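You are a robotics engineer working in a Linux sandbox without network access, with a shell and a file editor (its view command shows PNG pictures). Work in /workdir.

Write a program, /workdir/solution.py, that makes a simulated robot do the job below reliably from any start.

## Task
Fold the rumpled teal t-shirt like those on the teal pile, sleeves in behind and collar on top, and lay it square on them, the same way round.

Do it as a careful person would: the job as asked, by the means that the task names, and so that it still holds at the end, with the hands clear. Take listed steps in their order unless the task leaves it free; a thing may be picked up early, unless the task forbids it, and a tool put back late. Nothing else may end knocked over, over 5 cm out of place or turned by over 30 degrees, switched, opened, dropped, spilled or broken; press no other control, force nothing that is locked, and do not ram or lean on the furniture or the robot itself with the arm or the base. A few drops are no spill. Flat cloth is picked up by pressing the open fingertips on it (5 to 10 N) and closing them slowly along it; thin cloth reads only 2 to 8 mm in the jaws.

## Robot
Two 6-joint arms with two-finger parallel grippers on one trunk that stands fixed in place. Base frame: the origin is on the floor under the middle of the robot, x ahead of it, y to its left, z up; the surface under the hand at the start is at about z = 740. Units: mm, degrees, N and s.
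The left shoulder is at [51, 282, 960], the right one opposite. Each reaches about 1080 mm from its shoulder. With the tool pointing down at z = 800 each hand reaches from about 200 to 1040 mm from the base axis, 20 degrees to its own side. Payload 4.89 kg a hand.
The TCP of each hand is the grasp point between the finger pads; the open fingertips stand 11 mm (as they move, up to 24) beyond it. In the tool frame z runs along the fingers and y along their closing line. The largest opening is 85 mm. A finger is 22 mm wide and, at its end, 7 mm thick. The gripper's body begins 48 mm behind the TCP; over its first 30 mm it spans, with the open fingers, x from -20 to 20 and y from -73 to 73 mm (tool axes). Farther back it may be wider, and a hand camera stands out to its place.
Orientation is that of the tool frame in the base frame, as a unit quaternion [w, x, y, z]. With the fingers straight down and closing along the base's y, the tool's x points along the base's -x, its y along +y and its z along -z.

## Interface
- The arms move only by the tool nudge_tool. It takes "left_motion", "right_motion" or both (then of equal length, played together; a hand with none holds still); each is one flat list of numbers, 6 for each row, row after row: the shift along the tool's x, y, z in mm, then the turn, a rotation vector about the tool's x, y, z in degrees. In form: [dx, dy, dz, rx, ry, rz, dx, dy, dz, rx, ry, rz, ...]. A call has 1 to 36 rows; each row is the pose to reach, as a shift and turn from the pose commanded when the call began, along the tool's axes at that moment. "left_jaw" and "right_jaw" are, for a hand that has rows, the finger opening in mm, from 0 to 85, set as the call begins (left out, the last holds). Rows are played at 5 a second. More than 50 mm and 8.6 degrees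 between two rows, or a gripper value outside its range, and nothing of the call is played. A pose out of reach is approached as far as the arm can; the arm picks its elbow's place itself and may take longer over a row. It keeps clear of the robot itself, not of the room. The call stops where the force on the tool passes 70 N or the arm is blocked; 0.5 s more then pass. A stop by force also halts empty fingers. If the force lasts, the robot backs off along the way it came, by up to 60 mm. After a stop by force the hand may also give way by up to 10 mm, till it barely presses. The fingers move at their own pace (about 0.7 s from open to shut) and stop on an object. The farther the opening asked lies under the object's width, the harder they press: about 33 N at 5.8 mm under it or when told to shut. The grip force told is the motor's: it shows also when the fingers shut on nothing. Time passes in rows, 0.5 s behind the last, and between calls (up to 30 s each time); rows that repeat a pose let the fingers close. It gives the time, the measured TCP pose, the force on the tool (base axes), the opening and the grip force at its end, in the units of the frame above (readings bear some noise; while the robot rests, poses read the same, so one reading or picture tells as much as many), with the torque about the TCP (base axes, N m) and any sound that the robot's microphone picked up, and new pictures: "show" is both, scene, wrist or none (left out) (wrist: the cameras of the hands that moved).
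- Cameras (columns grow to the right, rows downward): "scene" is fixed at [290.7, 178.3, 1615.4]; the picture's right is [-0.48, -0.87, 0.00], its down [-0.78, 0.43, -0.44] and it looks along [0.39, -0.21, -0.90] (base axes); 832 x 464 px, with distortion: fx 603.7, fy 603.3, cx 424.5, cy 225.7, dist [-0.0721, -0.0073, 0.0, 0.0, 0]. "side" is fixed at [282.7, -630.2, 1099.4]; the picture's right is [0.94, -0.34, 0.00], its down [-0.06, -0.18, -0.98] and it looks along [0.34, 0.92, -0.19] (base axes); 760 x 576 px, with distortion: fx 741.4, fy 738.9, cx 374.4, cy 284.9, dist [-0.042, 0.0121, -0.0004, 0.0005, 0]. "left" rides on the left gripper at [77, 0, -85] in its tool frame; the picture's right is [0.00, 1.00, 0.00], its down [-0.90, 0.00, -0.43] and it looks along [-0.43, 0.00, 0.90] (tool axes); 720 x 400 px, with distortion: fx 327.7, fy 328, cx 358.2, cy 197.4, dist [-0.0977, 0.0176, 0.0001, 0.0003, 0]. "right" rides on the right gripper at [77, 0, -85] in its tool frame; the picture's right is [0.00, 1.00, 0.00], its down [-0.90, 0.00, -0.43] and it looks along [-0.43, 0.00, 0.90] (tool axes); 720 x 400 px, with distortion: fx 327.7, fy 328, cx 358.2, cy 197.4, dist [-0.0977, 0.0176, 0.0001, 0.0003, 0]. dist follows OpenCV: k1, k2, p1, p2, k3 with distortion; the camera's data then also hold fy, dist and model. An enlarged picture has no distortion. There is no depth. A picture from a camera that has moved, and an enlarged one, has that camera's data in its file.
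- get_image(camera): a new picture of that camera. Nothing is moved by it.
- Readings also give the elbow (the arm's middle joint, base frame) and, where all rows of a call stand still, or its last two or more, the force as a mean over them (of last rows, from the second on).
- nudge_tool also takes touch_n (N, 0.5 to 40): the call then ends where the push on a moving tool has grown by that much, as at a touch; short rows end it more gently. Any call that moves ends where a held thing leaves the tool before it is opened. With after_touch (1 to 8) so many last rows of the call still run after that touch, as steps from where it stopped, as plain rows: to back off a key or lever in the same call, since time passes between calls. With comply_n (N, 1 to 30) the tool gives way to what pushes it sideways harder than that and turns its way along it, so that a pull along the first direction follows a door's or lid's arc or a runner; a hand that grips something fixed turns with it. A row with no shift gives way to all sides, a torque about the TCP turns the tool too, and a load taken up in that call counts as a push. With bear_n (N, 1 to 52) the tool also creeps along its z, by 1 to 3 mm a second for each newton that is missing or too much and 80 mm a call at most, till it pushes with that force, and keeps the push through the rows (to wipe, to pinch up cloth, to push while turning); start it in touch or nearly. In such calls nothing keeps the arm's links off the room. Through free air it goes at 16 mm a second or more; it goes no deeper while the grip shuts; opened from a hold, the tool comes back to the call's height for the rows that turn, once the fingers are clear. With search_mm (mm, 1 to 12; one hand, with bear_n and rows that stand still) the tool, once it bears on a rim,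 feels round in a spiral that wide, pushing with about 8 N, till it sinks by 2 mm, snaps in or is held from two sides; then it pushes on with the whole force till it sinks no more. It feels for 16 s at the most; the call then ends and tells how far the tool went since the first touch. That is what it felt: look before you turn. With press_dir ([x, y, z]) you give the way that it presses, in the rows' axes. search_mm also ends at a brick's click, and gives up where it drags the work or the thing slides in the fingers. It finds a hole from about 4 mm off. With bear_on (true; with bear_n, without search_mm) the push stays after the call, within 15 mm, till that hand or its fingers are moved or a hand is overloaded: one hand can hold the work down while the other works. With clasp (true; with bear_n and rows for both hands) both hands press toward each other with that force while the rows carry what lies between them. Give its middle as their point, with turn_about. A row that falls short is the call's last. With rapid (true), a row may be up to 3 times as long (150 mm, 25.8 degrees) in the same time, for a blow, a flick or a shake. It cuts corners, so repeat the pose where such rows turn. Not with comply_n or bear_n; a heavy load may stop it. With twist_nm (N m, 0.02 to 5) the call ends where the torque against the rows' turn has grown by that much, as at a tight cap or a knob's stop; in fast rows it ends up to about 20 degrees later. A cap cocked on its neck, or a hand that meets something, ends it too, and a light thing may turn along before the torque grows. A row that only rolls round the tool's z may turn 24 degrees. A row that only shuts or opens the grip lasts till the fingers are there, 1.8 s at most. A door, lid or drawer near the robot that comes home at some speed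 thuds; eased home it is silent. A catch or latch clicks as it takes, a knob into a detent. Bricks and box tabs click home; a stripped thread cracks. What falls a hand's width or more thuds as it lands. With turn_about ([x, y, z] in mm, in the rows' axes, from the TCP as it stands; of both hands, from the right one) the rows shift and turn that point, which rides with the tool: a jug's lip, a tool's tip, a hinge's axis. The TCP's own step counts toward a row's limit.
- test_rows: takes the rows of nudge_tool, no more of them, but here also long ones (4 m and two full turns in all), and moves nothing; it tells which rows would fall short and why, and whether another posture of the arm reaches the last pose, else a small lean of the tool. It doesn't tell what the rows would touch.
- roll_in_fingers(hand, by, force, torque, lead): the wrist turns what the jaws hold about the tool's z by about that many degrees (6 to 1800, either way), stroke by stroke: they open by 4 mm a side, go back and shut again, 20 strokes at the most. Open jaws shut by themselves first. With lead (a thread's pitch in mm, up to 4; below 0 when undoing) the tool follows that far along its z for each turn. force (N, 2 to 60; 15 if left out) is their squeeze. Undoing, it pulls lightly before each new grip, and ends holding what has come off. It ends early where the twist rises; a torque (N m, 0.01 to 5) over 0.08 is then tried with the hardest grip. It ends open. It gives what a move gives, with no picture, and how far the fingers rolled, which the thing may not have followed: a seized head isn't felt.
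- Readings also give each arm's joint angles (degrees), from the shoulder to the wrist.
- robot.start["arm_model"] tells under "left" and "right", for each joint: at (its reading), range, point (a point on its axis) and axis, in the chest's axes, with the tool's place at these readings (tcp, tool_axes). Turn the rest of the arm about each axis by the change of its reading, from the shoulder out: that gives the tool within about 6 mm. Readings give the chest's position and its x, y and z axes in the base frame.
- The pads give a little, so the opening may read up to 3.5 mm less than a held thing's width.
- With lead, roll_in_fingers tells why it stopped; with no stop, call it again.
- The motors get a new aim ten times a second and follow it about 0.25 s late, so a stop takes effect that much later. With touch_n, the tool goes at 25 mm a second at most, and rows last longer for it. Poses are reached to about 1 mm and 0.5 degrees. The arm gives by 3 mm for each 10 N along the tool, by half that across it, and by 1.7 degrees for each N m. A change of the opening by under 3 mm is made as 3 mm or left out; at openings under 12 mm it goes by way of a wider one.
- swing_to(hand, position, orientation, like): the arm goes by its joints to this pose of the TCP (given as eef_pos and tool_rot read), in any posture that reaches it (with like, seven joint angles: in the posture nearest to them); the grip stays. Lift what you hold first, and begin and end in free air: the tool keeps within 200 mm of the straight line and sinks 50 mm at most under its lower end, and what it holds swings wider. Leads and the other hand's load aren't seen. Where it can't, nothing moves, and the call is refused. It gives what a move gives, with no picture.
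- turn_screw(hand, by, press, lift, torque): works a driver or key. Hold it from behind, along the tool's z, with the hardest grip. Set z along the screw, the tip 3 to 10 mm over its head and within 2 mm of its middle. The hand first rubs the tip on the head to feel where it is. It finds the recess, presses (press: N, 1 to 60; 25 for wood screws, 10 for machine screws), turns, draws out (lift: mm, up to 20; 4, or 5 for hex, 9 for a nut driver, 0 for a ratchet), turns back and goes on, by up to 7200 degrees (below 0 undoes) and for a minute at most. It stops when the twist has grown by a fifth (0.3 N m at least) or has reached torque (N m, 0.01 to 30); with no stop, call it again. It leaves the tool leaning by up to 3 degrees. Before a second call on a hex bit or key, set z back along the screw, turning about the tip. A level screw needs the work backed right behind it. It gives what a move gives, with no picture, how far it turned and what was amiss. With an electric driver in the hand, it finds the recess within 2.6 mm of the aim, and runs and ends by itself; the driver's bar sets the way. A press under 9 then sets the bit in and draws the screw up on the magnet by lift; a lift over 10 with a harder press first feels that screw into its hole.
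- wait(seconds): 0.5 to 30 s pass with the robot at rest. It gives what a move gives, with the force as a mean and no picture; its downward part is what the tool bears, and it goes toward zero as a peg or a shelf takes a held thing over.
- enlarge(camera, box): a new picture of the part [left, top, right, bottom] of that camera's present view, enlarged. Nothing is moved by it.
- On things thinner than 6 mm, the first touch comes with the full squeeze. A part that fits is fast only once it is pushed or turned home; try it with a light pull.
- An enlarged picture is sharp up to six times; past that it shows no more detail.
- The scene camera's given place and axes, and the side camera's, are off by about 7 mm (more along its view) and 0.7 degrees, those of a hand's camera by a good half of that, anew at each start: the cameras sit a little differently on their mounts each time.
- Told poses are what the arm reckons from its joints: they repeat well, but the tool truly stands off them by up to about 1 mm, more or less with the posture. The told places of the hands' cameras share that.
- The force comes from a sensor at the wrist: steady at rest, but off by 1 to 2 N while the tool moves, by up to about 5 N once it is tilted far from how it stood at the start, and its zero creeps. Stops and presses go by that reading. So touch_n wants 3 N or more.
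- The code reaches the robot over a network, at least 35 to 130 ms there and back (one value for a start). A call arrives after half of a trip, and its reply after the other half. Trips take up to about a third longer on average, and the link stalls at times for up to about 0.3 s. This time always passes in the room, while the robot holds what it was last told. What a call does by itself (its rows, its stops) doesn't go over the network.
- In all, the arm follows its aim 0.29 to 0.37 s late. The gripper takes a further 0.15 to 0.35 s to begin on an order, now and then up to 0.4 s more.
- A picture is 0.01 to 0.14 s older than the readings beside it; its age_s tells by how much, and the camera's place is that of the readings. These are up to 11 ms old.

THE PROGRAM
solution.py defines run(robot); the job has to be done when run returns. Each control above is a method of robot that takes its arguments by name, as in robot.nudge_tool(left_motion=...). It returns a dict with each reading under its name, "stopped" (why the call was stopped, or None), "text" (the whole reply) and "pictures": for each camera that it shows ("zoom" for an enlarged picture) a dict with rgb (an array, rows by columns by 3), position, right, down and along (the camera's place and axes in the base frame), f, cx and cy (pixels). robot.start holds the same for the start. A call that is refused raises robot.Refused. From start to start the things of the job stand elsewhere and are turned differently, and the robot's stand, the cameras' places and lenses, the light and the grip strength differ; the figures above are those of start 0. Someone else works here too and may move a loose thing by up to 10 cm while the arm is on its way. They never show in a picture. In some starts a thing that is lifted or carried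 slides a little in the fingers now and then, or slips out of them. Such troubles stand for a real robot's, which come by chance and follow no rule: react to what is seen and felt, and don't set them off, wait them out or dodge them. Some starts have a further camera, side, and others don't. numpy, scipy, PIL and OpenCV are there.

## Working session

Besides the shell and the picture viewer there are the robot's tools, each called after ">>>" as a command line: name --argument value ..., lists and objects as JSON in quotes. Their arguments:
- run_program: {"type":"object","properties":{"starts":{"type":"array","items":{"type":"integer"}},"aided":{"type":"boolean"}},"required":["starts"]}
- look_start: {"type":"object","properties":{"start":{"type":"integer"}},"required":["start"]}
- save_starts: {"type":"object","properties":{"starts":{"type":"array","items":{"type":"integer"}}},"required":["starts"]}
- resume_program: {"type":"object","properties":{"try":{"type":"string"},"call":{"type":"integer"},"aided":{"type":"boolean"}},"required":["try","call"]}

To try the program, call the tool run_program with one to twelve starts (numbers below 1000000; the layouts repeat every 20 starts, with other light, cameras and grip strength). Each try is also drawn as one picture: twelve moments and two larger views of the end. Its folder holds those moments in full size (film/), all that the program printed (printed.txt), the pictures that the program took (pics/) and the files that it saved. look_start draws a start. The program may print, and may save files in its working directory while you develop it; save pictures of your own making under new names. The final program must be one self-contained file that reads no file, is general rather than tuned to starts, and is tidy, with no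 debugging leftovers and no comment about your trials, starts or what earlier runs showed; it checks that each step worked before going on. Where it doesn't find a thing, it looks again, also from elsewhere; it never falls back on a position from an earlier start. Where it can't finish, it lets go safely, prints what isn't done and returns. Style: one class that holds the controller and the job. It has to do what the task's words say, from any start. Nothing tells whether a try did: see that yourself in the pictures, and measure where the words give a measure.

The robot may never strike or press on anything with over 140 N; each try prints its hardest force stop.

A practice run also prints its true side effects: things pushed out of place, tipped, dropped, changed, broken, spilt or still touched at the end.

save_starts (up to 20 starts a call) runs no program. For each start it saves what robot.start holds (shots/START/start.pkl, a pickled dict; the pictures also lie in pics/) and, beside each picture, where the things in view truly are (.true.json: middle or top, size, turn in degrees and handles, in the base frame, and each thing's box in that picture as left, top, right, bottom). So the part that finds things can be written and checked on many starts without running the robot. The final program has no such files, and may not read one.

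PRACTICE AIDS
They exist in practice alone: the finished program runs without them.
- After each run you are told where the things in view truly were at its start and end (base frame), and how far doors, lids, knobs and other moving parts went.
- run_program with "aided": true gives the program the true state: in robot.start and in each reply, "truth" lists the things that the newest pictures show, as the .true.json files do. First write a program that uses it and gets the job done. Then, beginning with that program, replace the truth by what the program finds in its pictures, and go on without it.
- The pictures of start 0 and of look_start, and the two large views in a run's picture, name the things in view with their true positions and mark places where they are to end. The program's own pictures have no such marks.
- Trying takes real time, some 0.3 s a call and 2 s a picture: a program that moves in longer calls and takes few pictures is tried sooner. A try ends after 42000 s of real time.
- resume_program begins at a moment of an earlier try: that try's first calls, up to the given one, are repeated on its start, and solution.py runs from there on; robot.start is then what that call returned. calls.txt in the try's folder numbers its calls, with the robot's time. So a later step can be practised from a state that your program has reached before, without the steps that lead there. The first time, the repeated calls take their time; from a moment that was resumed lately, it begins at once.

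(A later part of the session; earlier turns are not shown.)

```bash
cd /workdir; sed -n 420,760p dev/core.py
```

```text
    @staticmethod
    def cloth_and_ink(view):
        """Where a view shows teal cloth, and how strongly that is printed on."""
        red, green, blue = np.moveaxis(view + 4, 2, 0)
        teal = morph((green > 1.3 * red) & (blue > 1.2 * red) & (blue < 1.13 * green), cv2.MORPH_OPEN, 4)
        if not teal.any():
            return teal, np.zeros(teal.shape, np.float32)
        cloth = morph(teal, cv2.MORPH_CLOSE, 16)
        holes = ndimage.binary_fill_holes(cloth) & ~cloth
        cloth |= holes & ~morph(morph(holes, cv2.MORPH_OPEN, 28), cv2.MORPH_DILATE, 12)
        ink = (red - np.median(red[teal] / green[teal]) * green) / np.median(green[teal])
        return cloth, np.float32(np.clip((ink - 0.15) / 0.4, 0, 1) * morph(cloth, cv2.MORPH_ERODE, 12))

    def off_pile(self, places):
        """How far places lie outside the pile."""
        local = (places - self.pile) / self.pile_heading
        return np.maximum(abs(local.real) - self.pile_length / 2, abs(local.imag) - self.pile_width / 2)

    def see_shirt(self, pictures, places):
        """The masks of the loose shirt, of its print, and of places where it could lie unseen."""
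        view = self.top_view(pictures, places, 4)
        cloth, ink = self.cloth_and_ink(view)
        hidden = (self.off_pile(places) < 15) | ~view.any(2)
        found = patches(morph(cloth & ~hidden, cv2.MORPH_OPEN, 8), 1500)
        shirt = found[0] if found else np.zeros_like(cloth)
        return shirt, ink * shirt, hidden

    @staticmethod
    def box(points):
        """Middle, direction, length and width of the least rectangle round points."""
        middle, sides, angle = cv2.minAreaRect(np.float32(np.c_[points.real, points.imag]))
        return complex(*middle), turn(angle if sides[0] > sides[1] else angle + 90), max(sides), min(sides)

    def measure_pile(self, near):
        """Notes the pile's place, size and heading, and the print on it."""
        for _ in range(2):
            pictures = self.look(near, self.pile_heading)
            places = grid(near, 1, 330, 330)
            cloth, ink = self.cloth_and_ink(self.top_view(pictures, places, self.pile_top - 10))
            found = patches(morph(cloth, cv2.MORPH_OPEN, 8), 40000)
            if not found:
                raise RuntimeError('the pile is not where it was seen')
            cloth = min(found, key=lambda patch: abs(places[patch].mean() - near))
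            middle, heading, length, width = self.box(places[cloth])
            settled, near = abs(middle - near) < 20, middle
            if settled:
                break
        # The print's lines of text lie square to the heading, and its logo toward the collar.
        printed = (ink > 0.3) & cloth
        marks, weights = places[printed] - middle, ink[printed]

        def profile(direction):
            counts = np.histogram((marks / direction).real, np.arange(-200, 201), weights=weights)[0]
            return ndimage.gaussian_filter1d(counts, 1.5)

        heading = max(heading * turn(np.arange(-6, 6.1, 0.25)), key=lambda direction: (profile(direction) ** 2).sum())
        text = ndimage.gaussian_filter1d(profile(heading), 8).argmax() - 200
        if sum(np.percentile((marks / heading).real, (2, 98))) < 2 * text:
            heading, text = -heading, -text
        local = marks / heading
        across = np.percentile(local.imag[abs(local.real - text) < 15], (1, 99)).mean()
        places = grid(middle + heading * complex(text, across), heading, 140, 140)
        stamp = self.cloth_and_ink(self.top_view(pictures, places, self.pile_top))[1]
        self.stamp = stamp * (abs(grid(-40, 1, 140, 140)) < 125)
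        self.pile, self.pile_heading, self.pile_print = middle, heading, complex(text, across)
        self.pile_length, self.pile_width = length, width

    def see_pile(self, facing, spread=30):
        """Where the pile lies going by the print on top, its heading, and how well that matches."""
        places = grid(self.pile + self.pile_heading * self.pile_print, self.pile_heading, 200, 200)
        ink = self.cloth_and_ink(self.top_view(self.look(self.pile, facing), places, self.pile_top))[1]
        lettering, heading, score = self.match_print(places, ink, spread)
        return lettering - heading * self.pile_print, heading, score

    def find_pile_again(self):
        """Follows the pile if it has been moved."""
        for facing in (self.pile_heading, self.away):
            middle, heading, score = self.see_pile(facing)
            if score > 0.6:
                self.pile, self.pile_heading = middle, heading
                return
        raise RuntimeError('the top of the pile is not seen')

    def match_print(self, places, ink, spread=30):
        """Place and heading of the print's lettering in a view, and how well it matches."""
        ink = cv2.GaussianBlur(ink, (0, 0), 1.3)
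        stamp = cv2.GaussianBlur(np.float32(self.stamp), (0, 0), 1.3)
        half = len(stamp) // 2
        padded = np.pad(ink, half)

        def match(angle):
            turned = cv2.warpAffine(stamp, cv2.getRotationMatrix2D((half, half), angle, 1), stamp.shape)
            overlap = cv2.matchTemplate(padded, turned, cv2.TM_CCORR)
            row, column = np.unravel_index(overlap.argmax(), overlap.shape)
            seen = padded[row:row + len(stamp), column:column + len(stamp)]
            return overlap.max() / (np.linalg.norm(turned) * np.linalg.norm(seen) + 1e-6), angle, places[row, column]

        angle = max(map(match, np.arange(-spread, spread + 1, 3.0)))[1]
        score, angle, place = max(map(match, angle + np.arange(-2, 2.1, 0.5)))
        return place, unit(places[1, 0] - places[0, 0]) * turn(angle), score

    def outline(self, pictures, places):
        """The shirt's points, and how blunt it is at each: the share of cloth round the point."""
        cloth, ink, hidden = self.see_shirt(pictures, places)
        around = np.float32(disc(80))
        share = cv2.filter2D(np.float32(cloth | morph(hidden, cv2.MORPH_DILATE, 8)), -1, around / around.sum())
        printed = cv2.filter2D(ink, -1, around) * PIXEL ** 2 > 60
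        return places[cloth], (share + 0.2 * printed)[cloth]

    def find_corner(self, picture, near):
        """The sharpest corner of the shirt's outline near a place, and the way into the cloth."""
        points, bluntness = self.outline([picture], grid(near, 1, 160, 160))
        cost = bluntness + 0.05 * (abs(points - near) / 60) ** 4
        if cost.min(initial=1) > 0.7:
            raise RuntimeError('no corner shows')
        tip = points[cost.argmin()]
        return tip, unit(points[abs(points - tip) < 55].mean() - tip)

    def view_end(self, hand, near, direction, facing):
        """The shirt's points in a view round a place, and its corner that lies farthest in a
        direction; with no shirt in view, the view's opposite rim stands for that corner."""
        pictures = self.move({hand: self.vantage(hand, near, 580, facing)}, rest=1, show='wrist', jaws={hand: OPENING})
        points, bluntness = self.outline([pictures[hand]], grid(near, direction, 400, 440))
        cost = bluntness - ((points - near) / direction).real / 300
        return points, points[cost.argmin()] if len(points) else near - 250 * direction

    def see_end(self, hand, near, direction):
        """Like view_end, from views that follow the shirt's end till it lies well inside."""
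        for _ in range(3):
            points, tip = self.view_end(hand, near, direction, -direction)
            beyond = ((tip - near) / direction).real
            if -150 < beyond < 160:
                return points, tip
            near += beyond * direction
        raise RuntimeError('the end of the shirt is not seen')

    @staticmethod
    def find_hem(points, mark, direction):
        """Each hand's corner, if points end beyond a mark in a broad, straight edge."""
        corners = [points[(points / (direction * turn(angle))).real.argmax()] for angle in (45, -45)]
        edge = corners[1] - corners[0]
        bulge = ((points - corners[0]) / unit(edge)).imag.max()
        if 330 < abs(edge) < 560 and bulge < 40 and all(((corner - mark) / direction).real > 0 for corner in corners):
            return dict(zip(HANDS, sorted(corners, key=lambda corner: -corner.imag)))
        return None

    def measure_shirt(self, near, heading, facing):
        """The shirt's points, and the frame of its lettering if the print lies flat on top."""
        places = grid(near, heading, 300, 400)
        cloth, ink, _ = self.see_shirt(self.look(near, toward(facing, self.outward(self.eye, near))), places)
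        if not cloth.any():
            raise RuntimeError('the shirt is not where it was laid')
        *frame, score = self.match_print(places, ink)
        return places[cloth], frame if score > 0.6 else None

    def lies_face_down(self, chest):
        """Whether the fixed camera shows plain cloth where the print should lie."""
        picture = self.robot.get_image(camera='scene')['pictures']['scene']
        cloth, ink = self.cloth_and_ink(self.top_view([picture], grid(chest, 1, 160, 160), 4))
        return cloth.mean() > 0.5 and ink.sum() * PIXEL ** 2 < 1000

    # ------------------------------------------------------------- the table

    def scan(self):
        """Pictures of the table, and the masks of the shirt and of the pile in the floor plan."""
        start = {hand: self.stop_of(hand)[0] for hand in HANDS}
        places = self.floor_plan
        pictures = []
        for aside in (0, 35):
            facings = {hand: turn(aside * SIDE[hand]) for hand in HANDS}
            for ahead, lean in ((300, 0), (500, 20), (560, 38)):
                stage = {hand: (complex(min(ahead, place.real), place.imag), 600, facings[hand], lean * facings[hand])
                         for hand, place in start.items()}
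                pictures += self.move(stage, rest=2, show='wrist').values()
            cloth = self.cloth_and_ink(self.top_view(pictures, places, 10))[0]
            found = patches(morph(cloth, cv2.MORPH_OPEN, 30), 20000)[:2]
            if len(found) == 2:
                return pictures, *sorted(found, key=lambda patch: patch.sum() / np.prod(self.box(places[patch])[2:]))
        raise RuntimeError('the shirt and the pile were not both found')

    def survey(self):
        """Finds the pile, the shirt and the free part of the table."""
        places = self.floor_plan
        pictures, heap, pile = self.scan()
        shirt = places[heap].mean()
        self.eye = self.nearer_hand(places[pile].mean())
        self.measure_pile(places[pile].mean())
        self.map_table(pictures, heap)
        if max(self.overreach(hand, self.work_middle, 0) for hand in HANDS) > 150:
            raise RuntimeError('the free table is not within reach of both hands')
        bare = (self.clearance > 60) & ~morph(heap, cv2.MORPH_DILATE, 200)
        self.table += self.feel_height(places[bare][abs(places[bare] - shirt).argmin()], 0)
        self.pile_top = self.feel_height(self.pile - 100 * self.pile_heading, self.pile_top + 20)
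        self.adjust_eye()
        self.shirt = shirt

    def adjust_eye(self):
        """Finds how far the camera's pictures lie off, from two views of the pile's print."""
        self.measure_pile(self.pile)
        middle, heading, score = self.see_pile(self.away, spread=3)
        if score > 0.7:
            shift = middle - self.pile + (heading - self.pile_heading) * self.pile_print
            error = shift / (self.away - self.pile_heading)
            self.eye_error += error
            self.pile -= error * self.pile_heading

    def map_table(self, pictures, heap):
        """Notes how far each place lies inside the bare table beside the pile."""
        places = self.floor_plan
        contours = []
        for picture in pictures:
            colour = np.log(cv2.GaussianBlur(np.float32(picture['rgb']), (0, 0), 1.2) + 20)
            contours.append(dict(picture, rgb=1 - cv2.morphologyEx(colour, cv2.MORPH_GRADIENT, np.ones((3, 3)))))
        bare = self.top_view(contours, places, 0).min(2) > 0.93
        brightness = self.top_view(pictures, places, 0).mean(2)
        bare &= brightness > 0.45 * np.median(brightness[bare & morph(heap, cv2.MORPH_DILATE, 200)])
        local = (places - self.pile) / self.pile_heading
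        self.work_side = 1 if local[heap].mean().imag > 0 else -1
        beside = (local.real < WORK_DEPTH) & (local.imag * self.work_side > self.pile_width / 2)
        free = morph((bare | morph(heap, cv2.MORPH_DILATE, 70)) & beside, cv2.MORPH_OPEN, 150)
        free = ndimage.binary_fill_holes(max(patches(free, 0), key=lambda patch: (patch & heap).sum()))
        self.clearance = PIXEL * (ndimage.distance_transform_edt(free) - ndimage.distance_transform_edt(~free))
        self.work_middle = places[self.clearance > 0.9 * self.clearance.max()].mean()

    def room(self, places):
        """How far places lie inside the free table."""
        cells = (places - self.floor_plan[0, 0]) / PIXEL
        return ndimage.map_coordinates(self.clearance, [cells.real, cells.imag], order=0, cval=-200)

    def plan(self, cloth, reaches, angles, slide=0):
        """Origin and heading, at one of the angles to the pile's, at which points of cloth lie
        on free table, clear of the pile and its slide, and the hands reach their (hand, point,
        height); height 0 stands for a pinch."""
        origins = self.floor_plan[::8, ::8][self.clearance[::8, ::8] > -40]
        best = (np.inf,)
        for angle in angles:
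            heading = self.pile_heading * turn(angle)
            places = origins[:, None] + heading * cloth
            room = self.room(places)
            cost = (np.maximum(30 - room, 0) ** 2).mean(1) * 4 - np.minimum(room.min(1), 100)
            cost += 3 * np.maximum(15 - self.off_pile(places + slide * self.away).min(1), 0) ** 2
            cost += 3 * abs(angle - np.mean(angles)) + 0.3 * abs(origins)
            for hand, point, height in reaches:
                cost += self.overreach(hand, origins + heading * point, height) ** 2
                if not height:
                    cost += np.maximum(PINCH_ROOM - self.room(origins + heading * point), 0) ** 2
            best = min(best, (cost.min(), angle, cost.argmin()))
        return origins[best[2]], self.pile_heading * turn(best[1])

    def abreast(self, origin, heading, way, span, sense=1):
        """Stages that take two hands along a way, side by side and within their reach; with
        a sense of -1 the left hand is on the right of the way."""
        facing = heading * sense
        stages = []
        for along, height, *lean in way:
            places = {hand: origin + heading * along + 0.5j * SIDE[hand] * facing * span for hand in HANDS}
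            back = max(map(self.overshoot, places.values())) * self.pile_heading
            stages.append(self.drawn_in({hand: (place - back, height, facing, sum(lean) * heading) for hand, place in places.items()}))
        return stages

    # ------------------------------------------------------------- spreading

    def take_corners(self, tips, first_inset=18):
        """Has each hand look closely at its corner and pinch it, till the grips hold."""
        for inset in (first_inset, first_inset + 8, 35):
            pictures = self.move({hand: self.vantage(hand, tip, 340) for hand, tip in tips.items()},
                                 rest=1, show='wrist', jaws=dict.fromkeys(tips, OPENING))
            grips = {}
            for hand in tips:
                tips[hand], inward = self.find_corner(pictures[hand], tips[hand])
                outward = self.outward(hand, tips[hand])
                far = self.overreach(hand, tips[hand], 0) > 30
                grips[hand] = (tips[hand] + inset * inward, outward if far else toward(inward, outward - 1j * SIDE[hand]))
            self.pinch(grips)
            tips = {hand: tip for hand, tip in tips.items() if hand not in self.holders()}
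            if not tips:
                return
            self.release(*tips)
        raise RuntimeError('a corner was not gripped')

    def take_heap(self):
        """With empty hands, takes the corner that sticks out most from the shirt."""
        places = grid(self.work_middle, 1, 560, 600)
        for near in (self.shirt, self.work_middle + 180 * self.pile_heading, self.work_middle - 180 * self.pile_heading):
            points, bluntness = self.outline(self.look(near), places)
            if len(points) and abs(points.mean() - near) > 60:
                points, bluntness = self.outline(self.look(points.mean()), places)
            if len(points):
                break
        else:
            return self.take_from_pile()
        self.shirt = points.mean()
        reached = {hand: abs(points - self.shoulder[hand]) < 1000 for hand in HANDS}
        awkward = ~(reached['left'] | reached['right']) | (self.room(points) < -15)
        best = (bluntness + 0.2 * awkward).argmin()
        hands = [hand for hand in (self.eye, OTHER[self.eye]) if reached[hand][best]] or [self.nearer_hand(points[best])]
        hand = hands[self.setbacks % len(hands)]
        self.move({OTHER[hand]: self.parking(OTHER[hand])})
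        return self.take_corners({hand: points[best]}, 11)

    def take_from_pile(self):
        """Takes hold of the shirt that lies on the pile, by a shoulder."""
        place = self.pile + self.pile_heading * (self.pile_length / 2 - 45) - 85 * self.away
        self.move({self.eye: (place, 200, self.pile_heading, 0), OTHER[self.eye]: self.parking(OTHER[self.eye])})
        self.pinch({self.eye: (place, self.pile_heading)}, level=self.pile_top + 6)
        self.check_grip(self.eye)

    def take_second(self, hand, tip):
        """Takes a corner with the free hand; the other gives it room, or lets go."""
        anchor = OTHER[hand]
        place, height, facing, _ = self.stop_of(anchor)
        aside = max(120 - SIDE[anchor] * (place - tip).imag, 0)
        place += 1j * SIDE[anchor] * aside
        if aside > 130 or abs(place - tip) < 250:
            self.release(anchor)
            self.move({anchor: self.parking(anchor)})
        elif aside:
            self.move({anchor: (place, height + aside, facing, 0)})
        self.take_corners({hand: tip})

    def take_tail(self):
        """With one hand holding, trails the shirt over the table and takes its other end."""
        hand, = self.holders()
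        free = OTHER[hand]
        reaches = [(hand, *stop) for stop in TRAIL] + [(free, TAIL, 0)]
        origin, heading = self.plan(rectangle(TAIL - 70, -10, 90), reaches, SIDE[hand] * np.arange(5, 86, 10))
        self.shirt = origin + heading * TAIL / 2
        near = origin + heading * TAIL
        for trail in (TRAIL, LOW_TRAIL):
            place, height, facing, _ = self.stop_of(hand)
            way = [{hand: (origin + heading * along, height, 1, 0)} for along, height in trail]
            self.move({hand: (place, max(height, 300), facing, 0), free: self.parking(free)}, way[0], ramp=0.4, rest=2)
            self.check_grip(hand)
            self.move(way[1], speed=380, ramp=0.2)
            tip = self.view_end(free, near, -heading, toward(1j * heading, self.outward(free, near)))[1]
            if abs(tip - origin) > 260:
                break
        self.take_second(free, tip)
        self.crosswise = True

    def pull_taut(self, stage_at, step):
```

```bash
cd /workdir; sed -n 760,1079p dev/core.py
```

```text
    def pull_taut(self, stage_at, step):
        """Lifts the shirt with both hands and draws them apart; returns the taut span."""
        span = self.held_span() - 25
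        self.move(*self.hoist(stage_at(span)), speed=450, ramp=0.4, rest=1)
        slack = self.tension()
        while span < 780:
            self.check_grip(*HANDS)
            span += step
            self.move(stage_at(span), speed=130)
            if self.tension() - slack > 3:
                return span - min((self.tension() - slack - 3) * 4, step)
        return span

    def lay(self, origin, heading, way, span):
        """Takes both hands along a way; at its end they come nearer together."""
        self.move(*self.abreast(origin, heading, way[:-1], span), *self.abreast(origin, heading, way[-1:], min(span, 440)),
                  speed=350, ramp=0.2)

    def lay_out(self):
        """With both hands holding, lays the shirt out and takes the corners at its lower end.
        Where that end is the shoulders, returns the shirt's points and its lettering's frame."""
        older, newer = self.holders()
        reaches = [(hand, along + 220j * SIDE[hand], height) for hand in HANDS for along, height in (LONG_LAY[-1], (60, 0))]
        origin, heading = self.plan(rectangle(-60, 420, 265), reaches, np.arange(-30, 31, 10))
        self.shirt = origin + 200 * heading
        start = max(LONG_LAY[0][0], (330 - origin.real) / heading.real)
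        span = self.pull_taut(lambda span: self.abreast(origin, heading, [(start, LONG_LAY[0][1])], span)[0], 50)
        crosswise, self.crosswise = self.crosswise, False
        by_hem = span < HEM_SPAN and not crosswise
        way = [(max(along, start), height) for along, height in (LONG_LAY if by_hem else LAY)]
        self.lay(origin, heading, way, span)
        if by_hem:
            return self.study_end(*self.turn_face_up(origin, heading, way, span))
        dropped = self.stop_of(older)[0]
        self.release(older)
        points, tip = self.see_end(older, origin + max(70, start + 120) * heading, -heading)
        hem = None if crosswise else self.find_hem(points, origin + 210 * heading, -heading)
        local = (tip - origin) / heading
        if local.real > 230:
            return None
        if hem or local.imag * SIDE[newer] > 60:
            self.release(newer)
            return self.take_corners(hem or {newer: tip, older: dropped})
        return self.take_second(older, tip)

    def turn_face_up(self, origin, heading, way, span):
        """Lays the shirt the other way if its back is on top, and lets go; returns where its
        end lies and in which direction."""
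        end, direction = origin + heading * way[0][0], -heading
        if self.lies_face_down(end + 210 * heading):
            way = [(way[0][0] + way[-1][0] - along, height) for along, height in way]
            self.move(*self.abreast(origin, heading, way[:1], span), speed=400, ramp=0.6, rest=3)
            self.check_grip(*HANDS)
            end, direction = np.mean([self.stop_of(hand)[0] for hand in HANDS]), heading
            self.lay(origin, heading, way, span)
        self.release(*HANDS)
        return end, direction

    def study_end(self, end, direction):
        """The shirt's points and its lettering's frame if the shoulders lie at the laid end;
        else takes the corners that lie there."""
        points, frame = self.measure_shirt(end - 150 * direction, direction, direction)
        if frame:
            return points, *frame
        tip = points[(points / direction).real.argmax()]
        return self.take_corners(self.find_hem(points, end - 370 * direction, direction) or {self.nearer_hand(tip): tip})

    def spread(self):
        """Works on the shirt until its shoulders lie flat; returns its points and its lettering's frame."""
        for _ in range(16):
            if self.reading['t'] > LAST_STEP:
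                break
            try:
                shirt = (self.take_heap, self.take_tail, self.lay_out)[len(self.holders())]()
                if shirt:
                    return shirt
            except RuntimeError as trouble:
                self.note(trouble)
                self.shirt = self.work_middle
                empty = [hand for hand in HANDS if hand not in self.holders()]
                if empty:
                    self.release(*empty)
        raise RuntimeError('the shirt did not open out')

    # -------------------------------------------------------------- the pile

    def side_way(self):
        """The way that lays the side folds, as (distance away from the pile's middle, height,
        lag of the hand at the fold end, lean of the hand at the collar end and of that hand).
        Leans count away and, in their imaginary part, toward the collar. The one hand lags,
        since the stiff fold hangs out ahead of its leaning fingers."""
        half = self.pile_width / 2
        return ((-125, 515, 45, -35 + 5j, 45), (-40, 455, 35, -15 + 5j, 45), (half - 58, 370, 38, 12, 45),
                (half - 26, 325, 58, 20, 45), (half - 26, 240, 52, 20, 45), (10, 135, 18, 30, 40 + 7j),
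                (21 - half, 42, 0, 35, 35 + 10j))

    def side_grips(self, length):
        """Where the hands hold the line of a side fold, in the frame of the half-folded shirt.
        The grip toward the collar has to take in the hem, which lies underneath."""
        across = 1j * self.work_side * (self.pile_width / 2 - 3)
        overhang = np.clip(2 * length - self.collar - HEM_HOLD, 50, 125)
        return {self.eye: length / 2 - overhang + across, OTHER[self.eye]: 28 - length / 2 + across}

    def side_stages(self, grips, facings, short):
        """The stages of the side folds; all but the last stay short by some distance."""
        way = self.side_way()
        near, far = self.eye, OTHER[self.eye]
        span = abs(grips[near] - grips[far])
        stages = []
        for index, (across, height, lag, *leans) in enumerate(way):
            across -= short if index < len(way) - 1 else 0
            place = self.pile + self.pile_heading * (grips[near].real + 4) + self.away * across
            behind = self.pile_heading * np.sqrt(span ** 2 - lag ** 2) + self.away * lag
            stages.append({hand: (place, self.pile_top + height, facings[hand], lean.real * self.away + lean.imag * self.pile_heading)
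                           for hand, place, lean in zip((near, far), (place, place - behind), leans)})
        return stages

    def shortfall(self, grips):
        """By how much the hands stay short of the way that lays the side folds."""
        for short in range(0, 400, 5):
            stages = self.side_stages(grips, dict.fromkeys(HANDS, 1), short)[:-1]
            if all(self.distance(hand, *stage[hand][:2]) < SIDE_REACH for stage in stages for hand in HANDS):
                return short
        raise RuntimeError('the pile is out of reach')

    def slide_needed(self):
        short = self.shortfall(self.side_grips(self.pile_length))
        return short if short > EASY_SHORTFALL else 0

    def slide_pile(self, distance):
        """Pushes the pile by the open fingers, away from the free table or, below 0, toward it."""
        hand = self.eye
        facing = np.sign(distance) * self.away
        lean, contact = (15 * self.away, 14) if distance > 0 else (40 * self.away, 24)
        touching = self.pile - 6 * self.pile_heading - facing * (self.pile_width / 2 + contact)
        low = 8 + self.tip_depth(85, lean)

        def stop(ahead, height):
            return {hand: (touching + ahead * facing, height, facing, lean)}

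        self.move({**stop(45, 260), OTHER[hand]: self.parking(OTHER[hand])}, stop(45, self.pile_top + 70), jaws={hand: 85})
        self.move(stop(-26, self.pile_top + 45), stop(-26, low), speed=100, touch_n=12)
        self.move(stop(abs(distance), low), speed=90, ramp=0.2)
        self.pile += distance * self.away
        # Fingers that the pile has pried apart end the first move early, as they spring back.
        self.try_to(self.move, stop(abs(distance) - 25, low + 10), stop(abs(distance) - 25, 200))
        self.move(stop(abs(distance) - 25, 260))

    def bring_pile_near(self):
        """Draws the pile toward the free table, if both hands cannot reach over it."""
        for _ in range(3):
            self.find_pile_again()
            slide = self.slide_needed()
            if not slide:
                return
            self.pile_home = self.pile_home or self.pile
            self.slide_pile(-slide)
        raise RuntimeError('the pile does not come within reach')

    def put_pile_back(self):
        """Pushes the pile back to where it stood."""
        if self.pile_home is None:
            return
        for _ in range(3):
            astray = ((self.pile_home - self.pile) / self.away).real
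            if abs(astray) < 20:
                self.pile_home = None
                return
            self.slide_pile(astray)
            middle, _, score = self.see_pile(self.pile_heading)
            if score > 0.6:
                self.pile += ((middle - self.pile) / self.away).real * self.away
        raise RuntimeError('the pile is not back in its place')

    # --------------------------------------------------------------- folding

    @staticmethod
    def shoulder_grip(points, side):
        """A place far out on a shoulder, in the lettering's frame, at which it lies flat."""
        across = np.arange(*SHOULDER_GRIP, 4)
        edge = np.array([points.real[abs(points.imag - side * line) < 3].max(initial=0) for line in across])
        misfit = abs(edge - np.interp(across, *np.transpose(SHOULDER_LINE)))
        best = np.where(misfit > 60, np.inf, misfit - 0.4 * across).argmin()
        if misfit[best] > 60:
            raise RuntimeError('a shoulder does not lie flat')
        return complex(edge[best] - 19, side * across[best])

    @staticmethod
    def half_fold_way(length):
        """The way that lays the hem and then the chest over it, as (along, height, lean)."""
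        fold, chest = -length / 2, length - GRIP_TO_COLLAR
        end, hem = fold + chest, fold + GRIP_TO_HEM - chest - 20
        return ((hem + 40, GRIP_TO_HEM + 45), (hem - 90, GRIP_TO_HEM - 40), (fold - 35, chest + 25),
                (fold - 10, chest - 15, 10), (end - 40, 105, 25), (end - 8, 65, 25), (end, 34, 20))

    def fold_in_half(self, points, lettering, heading):
        """Lifts the shirt by its shoulders and lays the chest over the hem; returns its frame."""
        sense = 1 if heading.real > 0 else -1
        grips = {hand: self.shoulder_grip((points - lettering) / heading, sense * SIDE[hand]) for hand in HANDS}
        self.pinch({hand: (lettering + heading * grip, sense * heading) for hand, grip in grips.items()})
        self.check_grip(*HANDS)
        length = self.pile_length
        way, side_grips = self.half_fold_way(length), self.side_grips(length)
        reaches = [(hand, along + 190j * sense * SIDE[hand], height) for hand in HANDS for along, height, *_ in way[1:]]
        reaches += [(hand, grip + behind, 0) for hand, grip in side_grips.items() for behind in (0, -CAMERA_ROOM)]
        slide = self.slide_needed()
        angles = np.arange(35, 86 if slide > LONG_SLIDE else 76, 10) if sense > 0 else np.arange(95, 146, 10)
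        cloth = np.r_[rectangle(-length / 2, length / 2 - 50, 225), rectangle(0, length / 2, 90)]
        origin, heading = self.plan(cloth, reaches, -self.work_side * angles, slide)
        self.shirt = origin
        middle = origin + 0.5j * heading * sum(grip.imag for grip in grips.values())
        span = self.pull_taut(lambda span: self.abreast(middle, heading, way[:1], span, sense)[0], 30) - 15
        self.move(*self.abreast(middle, heading, way, span, sense), speed=250, ramp=0.4)
        self.release(*HANDS)
        return origin, heading

    def fold_to_length(self, points, lettering, heading):
        """Folds the shirt in half till it is as long as the pile; returns middle, heading and length."""
        for _ in range(3):
            near, heading = self.fold_in_half(points, lettering, heading)
            self.bring_pile_near()
            points, frame = self.measure_shirt(near, heading, 1j * heading)
            if not frame:
                raise RuntimeError('the print does not lie flat')
            lettering, heading = frame
            local = (points - lettering) / heading
            fold = np.median([local.real[abs(local.imag - across) < 3].min(initial=0) for across in range(-120, 121, 20)])
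            tips = [local.real[abs(local.imag - across) < 40].max(initial=0) for across in (-70, 70)]
            self.collar = np.clip(tips, *COLLAR).mean()
            if -16 < self.collar - fold - self.pile_length < 28:
                return lettering + heading * (fold + self.collar) / 2, heading, self.collar - fold
        raise RuntimeError('the half fold has the wrong length')

    def fold_onto_pile(self, middle, heading, length):
        """Lifts the half-folded shirt along one side fold and lays it on the pile, sides under."""
        grips = self.side_grips(length)
        self.pinch({hand: (middle + heading * grip, heading) for hand, grip in grips.items()}, opening=80)
        if self.reading[self.eye + '_grip_width'] < FOUR_PLIES:
            self.release(self.eye, opening=80)
            grips[self.eye] -= 35
            self.pinch({self.eye: (middle + heading * grips[self.eye], heading)}, opening=80)
        self.check_grip(*HANDS)
        facings = {hand: self.stop_of(hand)[2] / heading * self.pile_heading for hand in HANDS}
        stages = self.side_stages(grips, facings, self.shortfall(grips))
        self.move(*self.hoist(stages[0]), speed=400, ramp=0.6, rest=2)
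        self.check_grip(*HANDS)
        self.move(*stages[1:], speed=250, ramp=0.4)
        self.check_grip(*HANDS)
        self.release(*HANDS, opening=35)

    def inspect(self):
        """What is amiss with the shirt that was laid on the pile."""
        places = grid(self.pile, self.pile_heading, 300, 220)
        cloth, ink = self.cloth_and_ink(self.top_view(self.look(self.pile, self.away), places, self.pile_top + 22))
        lettering, heading, score = self.match_print(places, ink)
        offset = (lettering - self.pile) / self.pile_heading + self.collar - self.pile_length / 2
        faults = {'its print is creased or hidden': score < 0.8,
                  'it lies off the middle': max(abs(offset.real), abs(offset.imag)) > 25,
                  'it lies askew': abs(np.angle(heading / self.pile_heading, deg=True)) > 9,
                  'it sticks out': self.off_pile(places[morph(cloth, cv2.MORPH_OPEN, 12)]).max(initial=0) > 25}
        return [fault for fault, found in faults.items() if found]

    # --------------------------------------------------------------- the job

    def note(self, trouble):
        self.setbacks += 1
        print('Setback:', trouble)

    def let_go(self):
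        """Lays whatever the hands hold on the free table and opens them."""
        holding = self.holders()
        for hand in HANDS:
            if hand not in holding:
                self.release(hand)
                self.move({hand: self.parking(hand)})
        if holding:
            self.shirt = self.work_middle + (self.pile - (self.pile_home or self.pile)) / 2
            span = min(self.held_span(), 220) if len(holding) == 2 else 0
            stages = self.abreast(self.shirt, 1, ((60, 720), (60, 450), (-100, 130)), span)
            self.move(*({hand: stage[hand] for hand in holding} for stage in stages), speed=400, ramp=0.2)
            self.release(*holding)

    def try_to(self, step, *arguments):
        """Does a step whose failure must not hold up the next."""
        try:
            step(*arguments)
        except RuntimeError as trouble:
            self.note(trouble)

    def attempt(self, from_pile):
        """One go at the whole fold; returns what is amiss with the shirt on the pile."""
        if self.shirt is None:
            self.survey()
        if from_pile:
            self.take_from_pile()
        self.fold_onto_pile(*self.fold_to_length(*self.spread()))
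        return self.inspect()

    def do_job(self):
        on_pile = False
        for _ in range(5):
            try:
                faults, on_pile = self.attempt(on_pile), True
            except RuntimeError as trouble:
                faults, on_pile = [str(trouble)], False
                self.try_to(self.let_go)
            if self.holders():
                self.try_to(self.release, *HANDS)
            self.try_to(self.put_pile_back)
            if not faults or self.reading['t'] > LAST_ATTEMPT:
                break
            self.note('; '.join(faults))
        self.try_to(self.move, {hand: self.parking(hand) for hand in HANDS})
        if self.pile_home:
            faults.append('the pile is not back in its place')
        print('Not done: ' + '; '.join(faults) if faults else 'The shirt lies folded on the pile.')


def run(robot):
    ShirtFolder(robot).do_job()
```

```bash
cd /workdir; cat dev/batch6.py; cat dev/wrap.py; cat tools/m3.py; cat /tmp/m4.py; cat /tmp/gap.py
```

```text
from wrap import *
# variants of the side lay: lag factor, common shift, far hand's drop, speed
W={'d':dict(),'l4':dict(lag=.4),'l15':dict(lag=1.5),'s-30':dict(shift=-30),'drop':dict(drop=30,lag=.6),'slow':dict(speed=130),'n+':dict(shift=20,lag=1.35),
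   'low':dict(back=(10,95)),'high':dict(back=(-15,160))}
ORD=[('d','l4','l15','s-30','drop','d'),('d','l15','n+','low','high','d'),('d','drop','slow','l15','l4','d')]
VAR={k:dict(order=ORD[i%3]) for i,k in enumerate((0,1,2,3,4,5,6,7,8,10,13,17))}
class F(Logged):
    W={}
    def side_way(s):
        w=super().side_way(); w[:,4]*=s.W.get('lag',1); w[1:5,0]+=s.W.get('shift',0)
        if 'back' in s.W: w[5,:2]=s.W['back']; w[5,1]+=s.pile_top
        return w
    def side_stages(s,*a):
        st=super().side_stages(*a); far=OTHER[s.eye]
        for x in st[:5]: x[far]=(x[far][0]+2*s.W.get('drop',0)/30*s.pile_heading,x[far][1]-s.W.get('drop',0),*x[far][2:])
        return st
    def side_folds(s,middle,heading,length):
        s.W={}; grips=s.side_grips(length); short=s.shortfall(grips)
        s.pinch({hand:(middle+heading*grip,heading) for hand,grip in grips.items()},opening=80); s.check_grip(*HANDS)
        facings={hand:s.stop_of(hand)[2]/heading*s.pile_heading for hand in HANDS}
        order=list(s.V['order']); s.V['order']=('d',); last=None
        while order:
            if time.time()-s.robot.t0>9000: order=order[-1:]
            name=order.pop(0); s.W=W[name]; st=s.side_stages(grips,facings,short)
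            if last is None: s.move(*s.hoist(st[0]),speed=400,ramp=0.6,rest=2)
            else:
                mid={h:(st[0][h][0]+40*s.away,s.pile_top+330,*last[5][h][2:]) for h in HANDS}
                s.move(last[5],mid,st[0],speed=400,ramp=0.4,rest=3)
            s.check_grip(*HANDS)
            ShirtFolder.move(s,*st[1:],speed=s.W.get('speed',250),ramp=0.4); s.robot.snap('side','scene'); s.log('LAY',name); s.story.append(name); last=st
            s.check_grip(*HANDS)
            if len(order)==1 and time.time()-s.robot.t0>9000 and name=='d': break
        s.W={}; s.release(*HANDS,opening=35)
    def close_views(s):
        h=s.pile_heading
        try:
            for along in (110,-110): s.look(s.pile+along*h,h,380)
        except RuntimeError as t: s.log(t)
    def inspect(s):
        o=super().inspect(); s.close_views(); s.tell('t%d'%s.reading['t'])
        if o: s.tell('faults:'+','.join(x.split()[1] for x in o))
        return o or ['again']
    def note(s,t):
        super().note(t)
        if t=='again': s.setbacks-=1
def run(robot):
    F.V=dict(VAR.get(start_number()%20,VAR[0]))
    drive(robot,F,10300)
"""Logging wrapper for practice runs."""
import os,re,time,pickle,traceback,inspect,numpy as np
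import core
from core import *
class TimeUp(Exception): pass
def R(x): return np.round(x).astype(int).tolist() if not np.iscomplexobj(x) else complex(np.round(x))
class Spy:
    def __init__(s,r,limit):
        s.r=r; s.start=r.start; s.Refused=r.Refused; s.calls=[]; s.t0=time.time(); s.f=open('log.txt','a'); s.t=r.start['t']; s.limit=limit; s.truth=None; s.n=0; s.np=0; s.index=[]
    def log(s,*a): print('[%d|%.0f|%.1f]'%(s.n,time.time()-s.t0,s.t),*a,file=s.f,flush=True)
    def where(s):
        return '/'.join(f.function for f in reversed(inspect.stack(0)) if f.filename.endswith('core.py') and f.function not in('send','do_job','spread','move'))
    def call(s,n,k,extra=False):
        if time.time()-s.t0>s.limit and not extra: raise TimeUp
        o=getattr(s.r,n)(**k); s.n+=1; s.t=o.get('t',s.t); w=s.where()
        if not extra: s.calls.append((n,k,o))
        if 'left_eef_pos' in o:
            s.log(w,' '.join('%s%s F%s w%.1f'%(h[0].upper(),R(o[h+'_eef_pos']),R(o[h+'_contact_force']),o[h+'_grip_width']) for h in HANDS),o['stopped'] or '', *['| '+l[:160] for l in o.get('text','').split('\n') if re.search('short|reach|block|clear',l)])
        for c,p in (o.get('pictures') or {}).items():
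            s.np+=1; name='v%03d_%s.jpg'%(s.n,c); cv2.imwrite(name,p['rgb'][...,::-1],[1,92]); s.index.append((name,w,s.t,{a:b for a,b in p.items() if a!='rgb'}))
        for t in o.get('truth') or []:
            if t['name']=='teal t-shirt':
                if not s.truth or t.get('own_corners')!=s.truth.get('own_corners'): s.log('   TRUTH',{a:b for a,b in t.items() if a not in('box','name')})
                s.truth=t
        return o
    def __getattr__(s,n): return lambda **k:s.call(n,k)
    def snap(s,*cams):
        for c in cams:
            if c in s.start['pictures']: s.call('get_image',dict(camera=c),True)
    def dump(s): pickle.dump((s.start,s.calls),open('calls.pkl','wb')); pickle.dump(s.index,open('index.pkl','wb'))
class Logged(ShirtFolder):
    V={}; story=[]
    def log(s,*a): s.robot.log('  ',*a)
    def tell(s,x): s.story.append(x); s.log('STORY',x)
    def holding(s): return any(0.3<s.reading[h+'_grip_width']<20 for h in HANDS)
    def move(s,*st,**k):
        if s.V.get('split') and k.get('speed')==250 and len(st)>4:
            n=len(st)//3
            for part in (st[:n],st[n:2*n],st[2*n:]): super().move(*part,**dict(k,ramp=0.2)); s.robot.snap('side','scene')
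            return {}
        o=super().move(*st,**k)
        if s.holding() and k.get('speed')in(250,350,380,400) or k.get('speed')==90: s.robot.snap('side','scene')
        return o
    def plan(s,*a):
        o,h=super().plan(*a); s.log('plan',R(o),R(np.angle(h,deg=True))); return o,h
    def find_corner(s,*a):
        t,i=super().find_corner(*a); s.log('corner',R(t),R(np.angle(i,deg=True))); return t,i
    def view_end(s,*a):
        p,t=super().view_end(*a); s.log('end',R(t),'expected',R(a[1])); return p,t
    def pull_taut(s,*a):
        o=super().pull_taut(*a); s.log('TAUT',round(o),s.holders()); s.story.append('T%d'%o); s.robot.snap('side','scene'); return o
    def take_heap(s): s.tell('heap'); return super().take_heap()
    def take_tail(s): s.tell('tail'); return super().take_tail()
    def take_from_pile(s): s.tell('frompile'); return super().take_from_pile()
    def fold_in_half(s,*a):
        s.tell('half'); o=super().fold_in_half(*a); s.robot.snap('side','scene'); return o
    def fold_onto_pile(s,m,h,l):
        s.log('half fold at',R(m),R(np.angle(h,deg=True)),'length',round(l),'pile',round(s.pile_length),'short',s.shortfall(s.side_grips(l)),'collar',round(s.collar)); s.tell('L%d'%l); s.tell('pile')
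        s.side_folds(m,h,l); s.robot.snap('side','scene')
    def side_folds(s,*a): super().fold_onto_pile(*a)
    def pinch(s,g,opening=OPENING,level=0):
        super().pinch(g,opening,level)
        if opening>70: s.tell('w%.1f/%.1f'%tuple(s.reading[h+'_grip_width'] for h in HANDS))
    def slide_pile(s,d): s.tell('slide%d'%d); super().slide_pile(d)
    def see_pile(s,*a,**k):
        o=super().see_pile(*a,**k); s.log('pile seen',R(o[0]),round(np.angle(o[1],deg=True),1),round(float(o[2]),2)); return o
    def lies_face_down(s,c):
        o=super().lies_face_down(c); s.tell('down' if o else 'up'); return o
    def note(s,t):
        super().note(t); s.log('TROUBLE',t); x='!'+str(t)[:28]
        if s.story.count(x)<2: s.story.append(x)
        s.robot.snap('side','scene')
    def find_hem(s,*a):
        o=ShirtFolder.find_hem(*a); s.log('hem',o and {h:R(p) for h,p in o.items()})
        if o: s.story.append('hem')
        return o
    def shoulder_grip(s,pts,side):
        if side<0: s.log('top edge',[round(pts.real[abs(pts.imag-a)<3].max(initial=-999)) for a in range(-320,321,40)])
        o=super().shoulder_grip(pts,side); s.log('grip',R(o)); return o
    def match_print(s,*a,**k):
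        t=s.last_match=super().match_print(*a,**k); s.log('match',R(t[0]),round(np.angle(t[1],deg=True),1),round(float(t[2]),2)); return t
    def inspect(s):
        o=super().inspect(); p,h,sc=s.last_match; off=(p+s.collar*h-s.pile)/s.pile_heading-s.pile_length/2
        s.log('OFFSET',R(off),round(np.angle(h/s.pile_heading,deg=True),1),round(float(sc),2),o); s.tell('off%s/%.0f/%.2f'%(R(off),np.angle(h/s.pile_heading,deg=True),sc)); return o
    def survey(s):
        super().survey(); s.log('survey',round(s.table,1),round(s.pile_top,1),R(s.pile),round(np.angle(s.pile_heading,deg=True),1),round(s.pile_length),round(s.pile_width),R(s.pile_print),np.round(s.eye_error,1))
    def let_go(s):
        s.log('LET GO')
        if time.time()-s.robot.t0>s.V.get('last_start',1e9): raise TimeUp
        super().let_go()
def drive(robot,cls,limit,job=lambda f:f.do_job()):
    spy=Spy(robot,limit); f=cls(spy)
    try: job(f)
    except TimeUp: print('time up',round(spy.t))
    except Exception: spy.log(traceback.format_exc()); print(traceback.format_exc()[-200:])
    try: spy.snap('scene','side')
    finally:
        spy.dump(); pickle.dump({k:v for k,v in f.__dict__.items() if k not in('robot',)},open('state.pkl','wb')); print(*f.story[:40],'end',round(spy.t),round(time.time()-spy.t0))
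def start_number():
    m=re.search(r'start(\d+)',os.getcwd()); return int(m.group(1)) if m else 0
import sys,os; sys.path.insert(0,'/workdir/dev'); os.makedirs('/tmp/mk',exist_ok=True); os.chdir('/tmp/mk')
import importlib,mockrun,wrap; B=importlib.import_module(sys.argv[1])
from mock import Mock
class Sp(wrap.Spy):
    def __getattr__(s,n): return getattr(s.r,n) if n in('P','E','draw','d','stage') else super().__getattr__(n)
    def __setattr__(s,n,v): setattr(s.r,n,v) if n in('stage','taut','on') else object.__setattr__(s,n,v)
    def snap(s,*c): pass
class G(mockrun.F,B.F):
    def note(s,t): B.F.note(s,t)
for k in map(int,sys.argv[2:]):
    m=Mock(k); G.V=dict(B.VAR[k]); f=G(Sp(m,1e9)); f.story=[]; f.times=[]; f.plans=[]; f.flip=True; f.lat=0; f.n=0; m.stage='survey'
    f.do_job(); print(k,*f.story,round(m.d['t']),{' '.join(a):b for a,b in m.warn.items() if b[0]>5 and a[0]!='survey'})
import sys; sys.path.insert(0,'/workdir/dev')
from mockrun import *
for k in map(int,sys.argv[1:]): go(k,True,-170)
import sys; sys.path.insert(0,'/workdir/dev')
from core import *; from mock import *
import pickle
def setup(P,cls=ShirtFolder):
    m=Mock(0); f=cls(m); f.pile=P; f.pile_heading=1+0j; f.pile_length=358; f.pile_width=282; f.pile_top=38; f.work_side=-1; f.eye='left'; return f
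def gaps(f,stages):
    at=np.linspace(0,len(stages)-1,(len(stages)-1)*4+1); tr={h:f.trace(h,[s[h] for s in stages],at) for h in HANDS}; out=[]
    for i in range(len(at)):
        L={h:links(h,tr[h][0][i],tr[h][1][i].as_matrix()) for h in HANDS}; a,b=pts(L['left']),pts(L['right']); up=15*(np.arange(63)<7)
        D=np.linalg.norm(a[:,None,:3]-b[None,:,:3],axis=2)-(a[:,3]+up)[:,None]-(b[:,3]+up)[None]; u,v=np.unravel_index(D.argmin(),D.shape)
        out.append((round(D.min()),'%d-%d'%(u//7,v//7),at[i],round((a[21:28,1]+a[21:28,3]).max()),round(L['right']['reach'])))
    return out
if __name__=='__main__':
  for k in (0,2,4,10,17,14,13,6,3,1):
    P=PILES[k][0]; f=setup(P); sl=f.slide_needed(); f.pile=P-1j*sl
    for L,c in ((345,235),(380,260)):
        f.collar=c; g=f.side_grips(L); sh=f.shortfall(g); G=gaps(f,f.side_stages(g,dict.fromkeys(HANDS,1),sh))
        print(k,P,'slide',sl,'short',sh,L,'gap',min(G)[:3],'wall',max(x[3] for x in G)-round(P.imag),'reach',max(x[4] for x in G))
```

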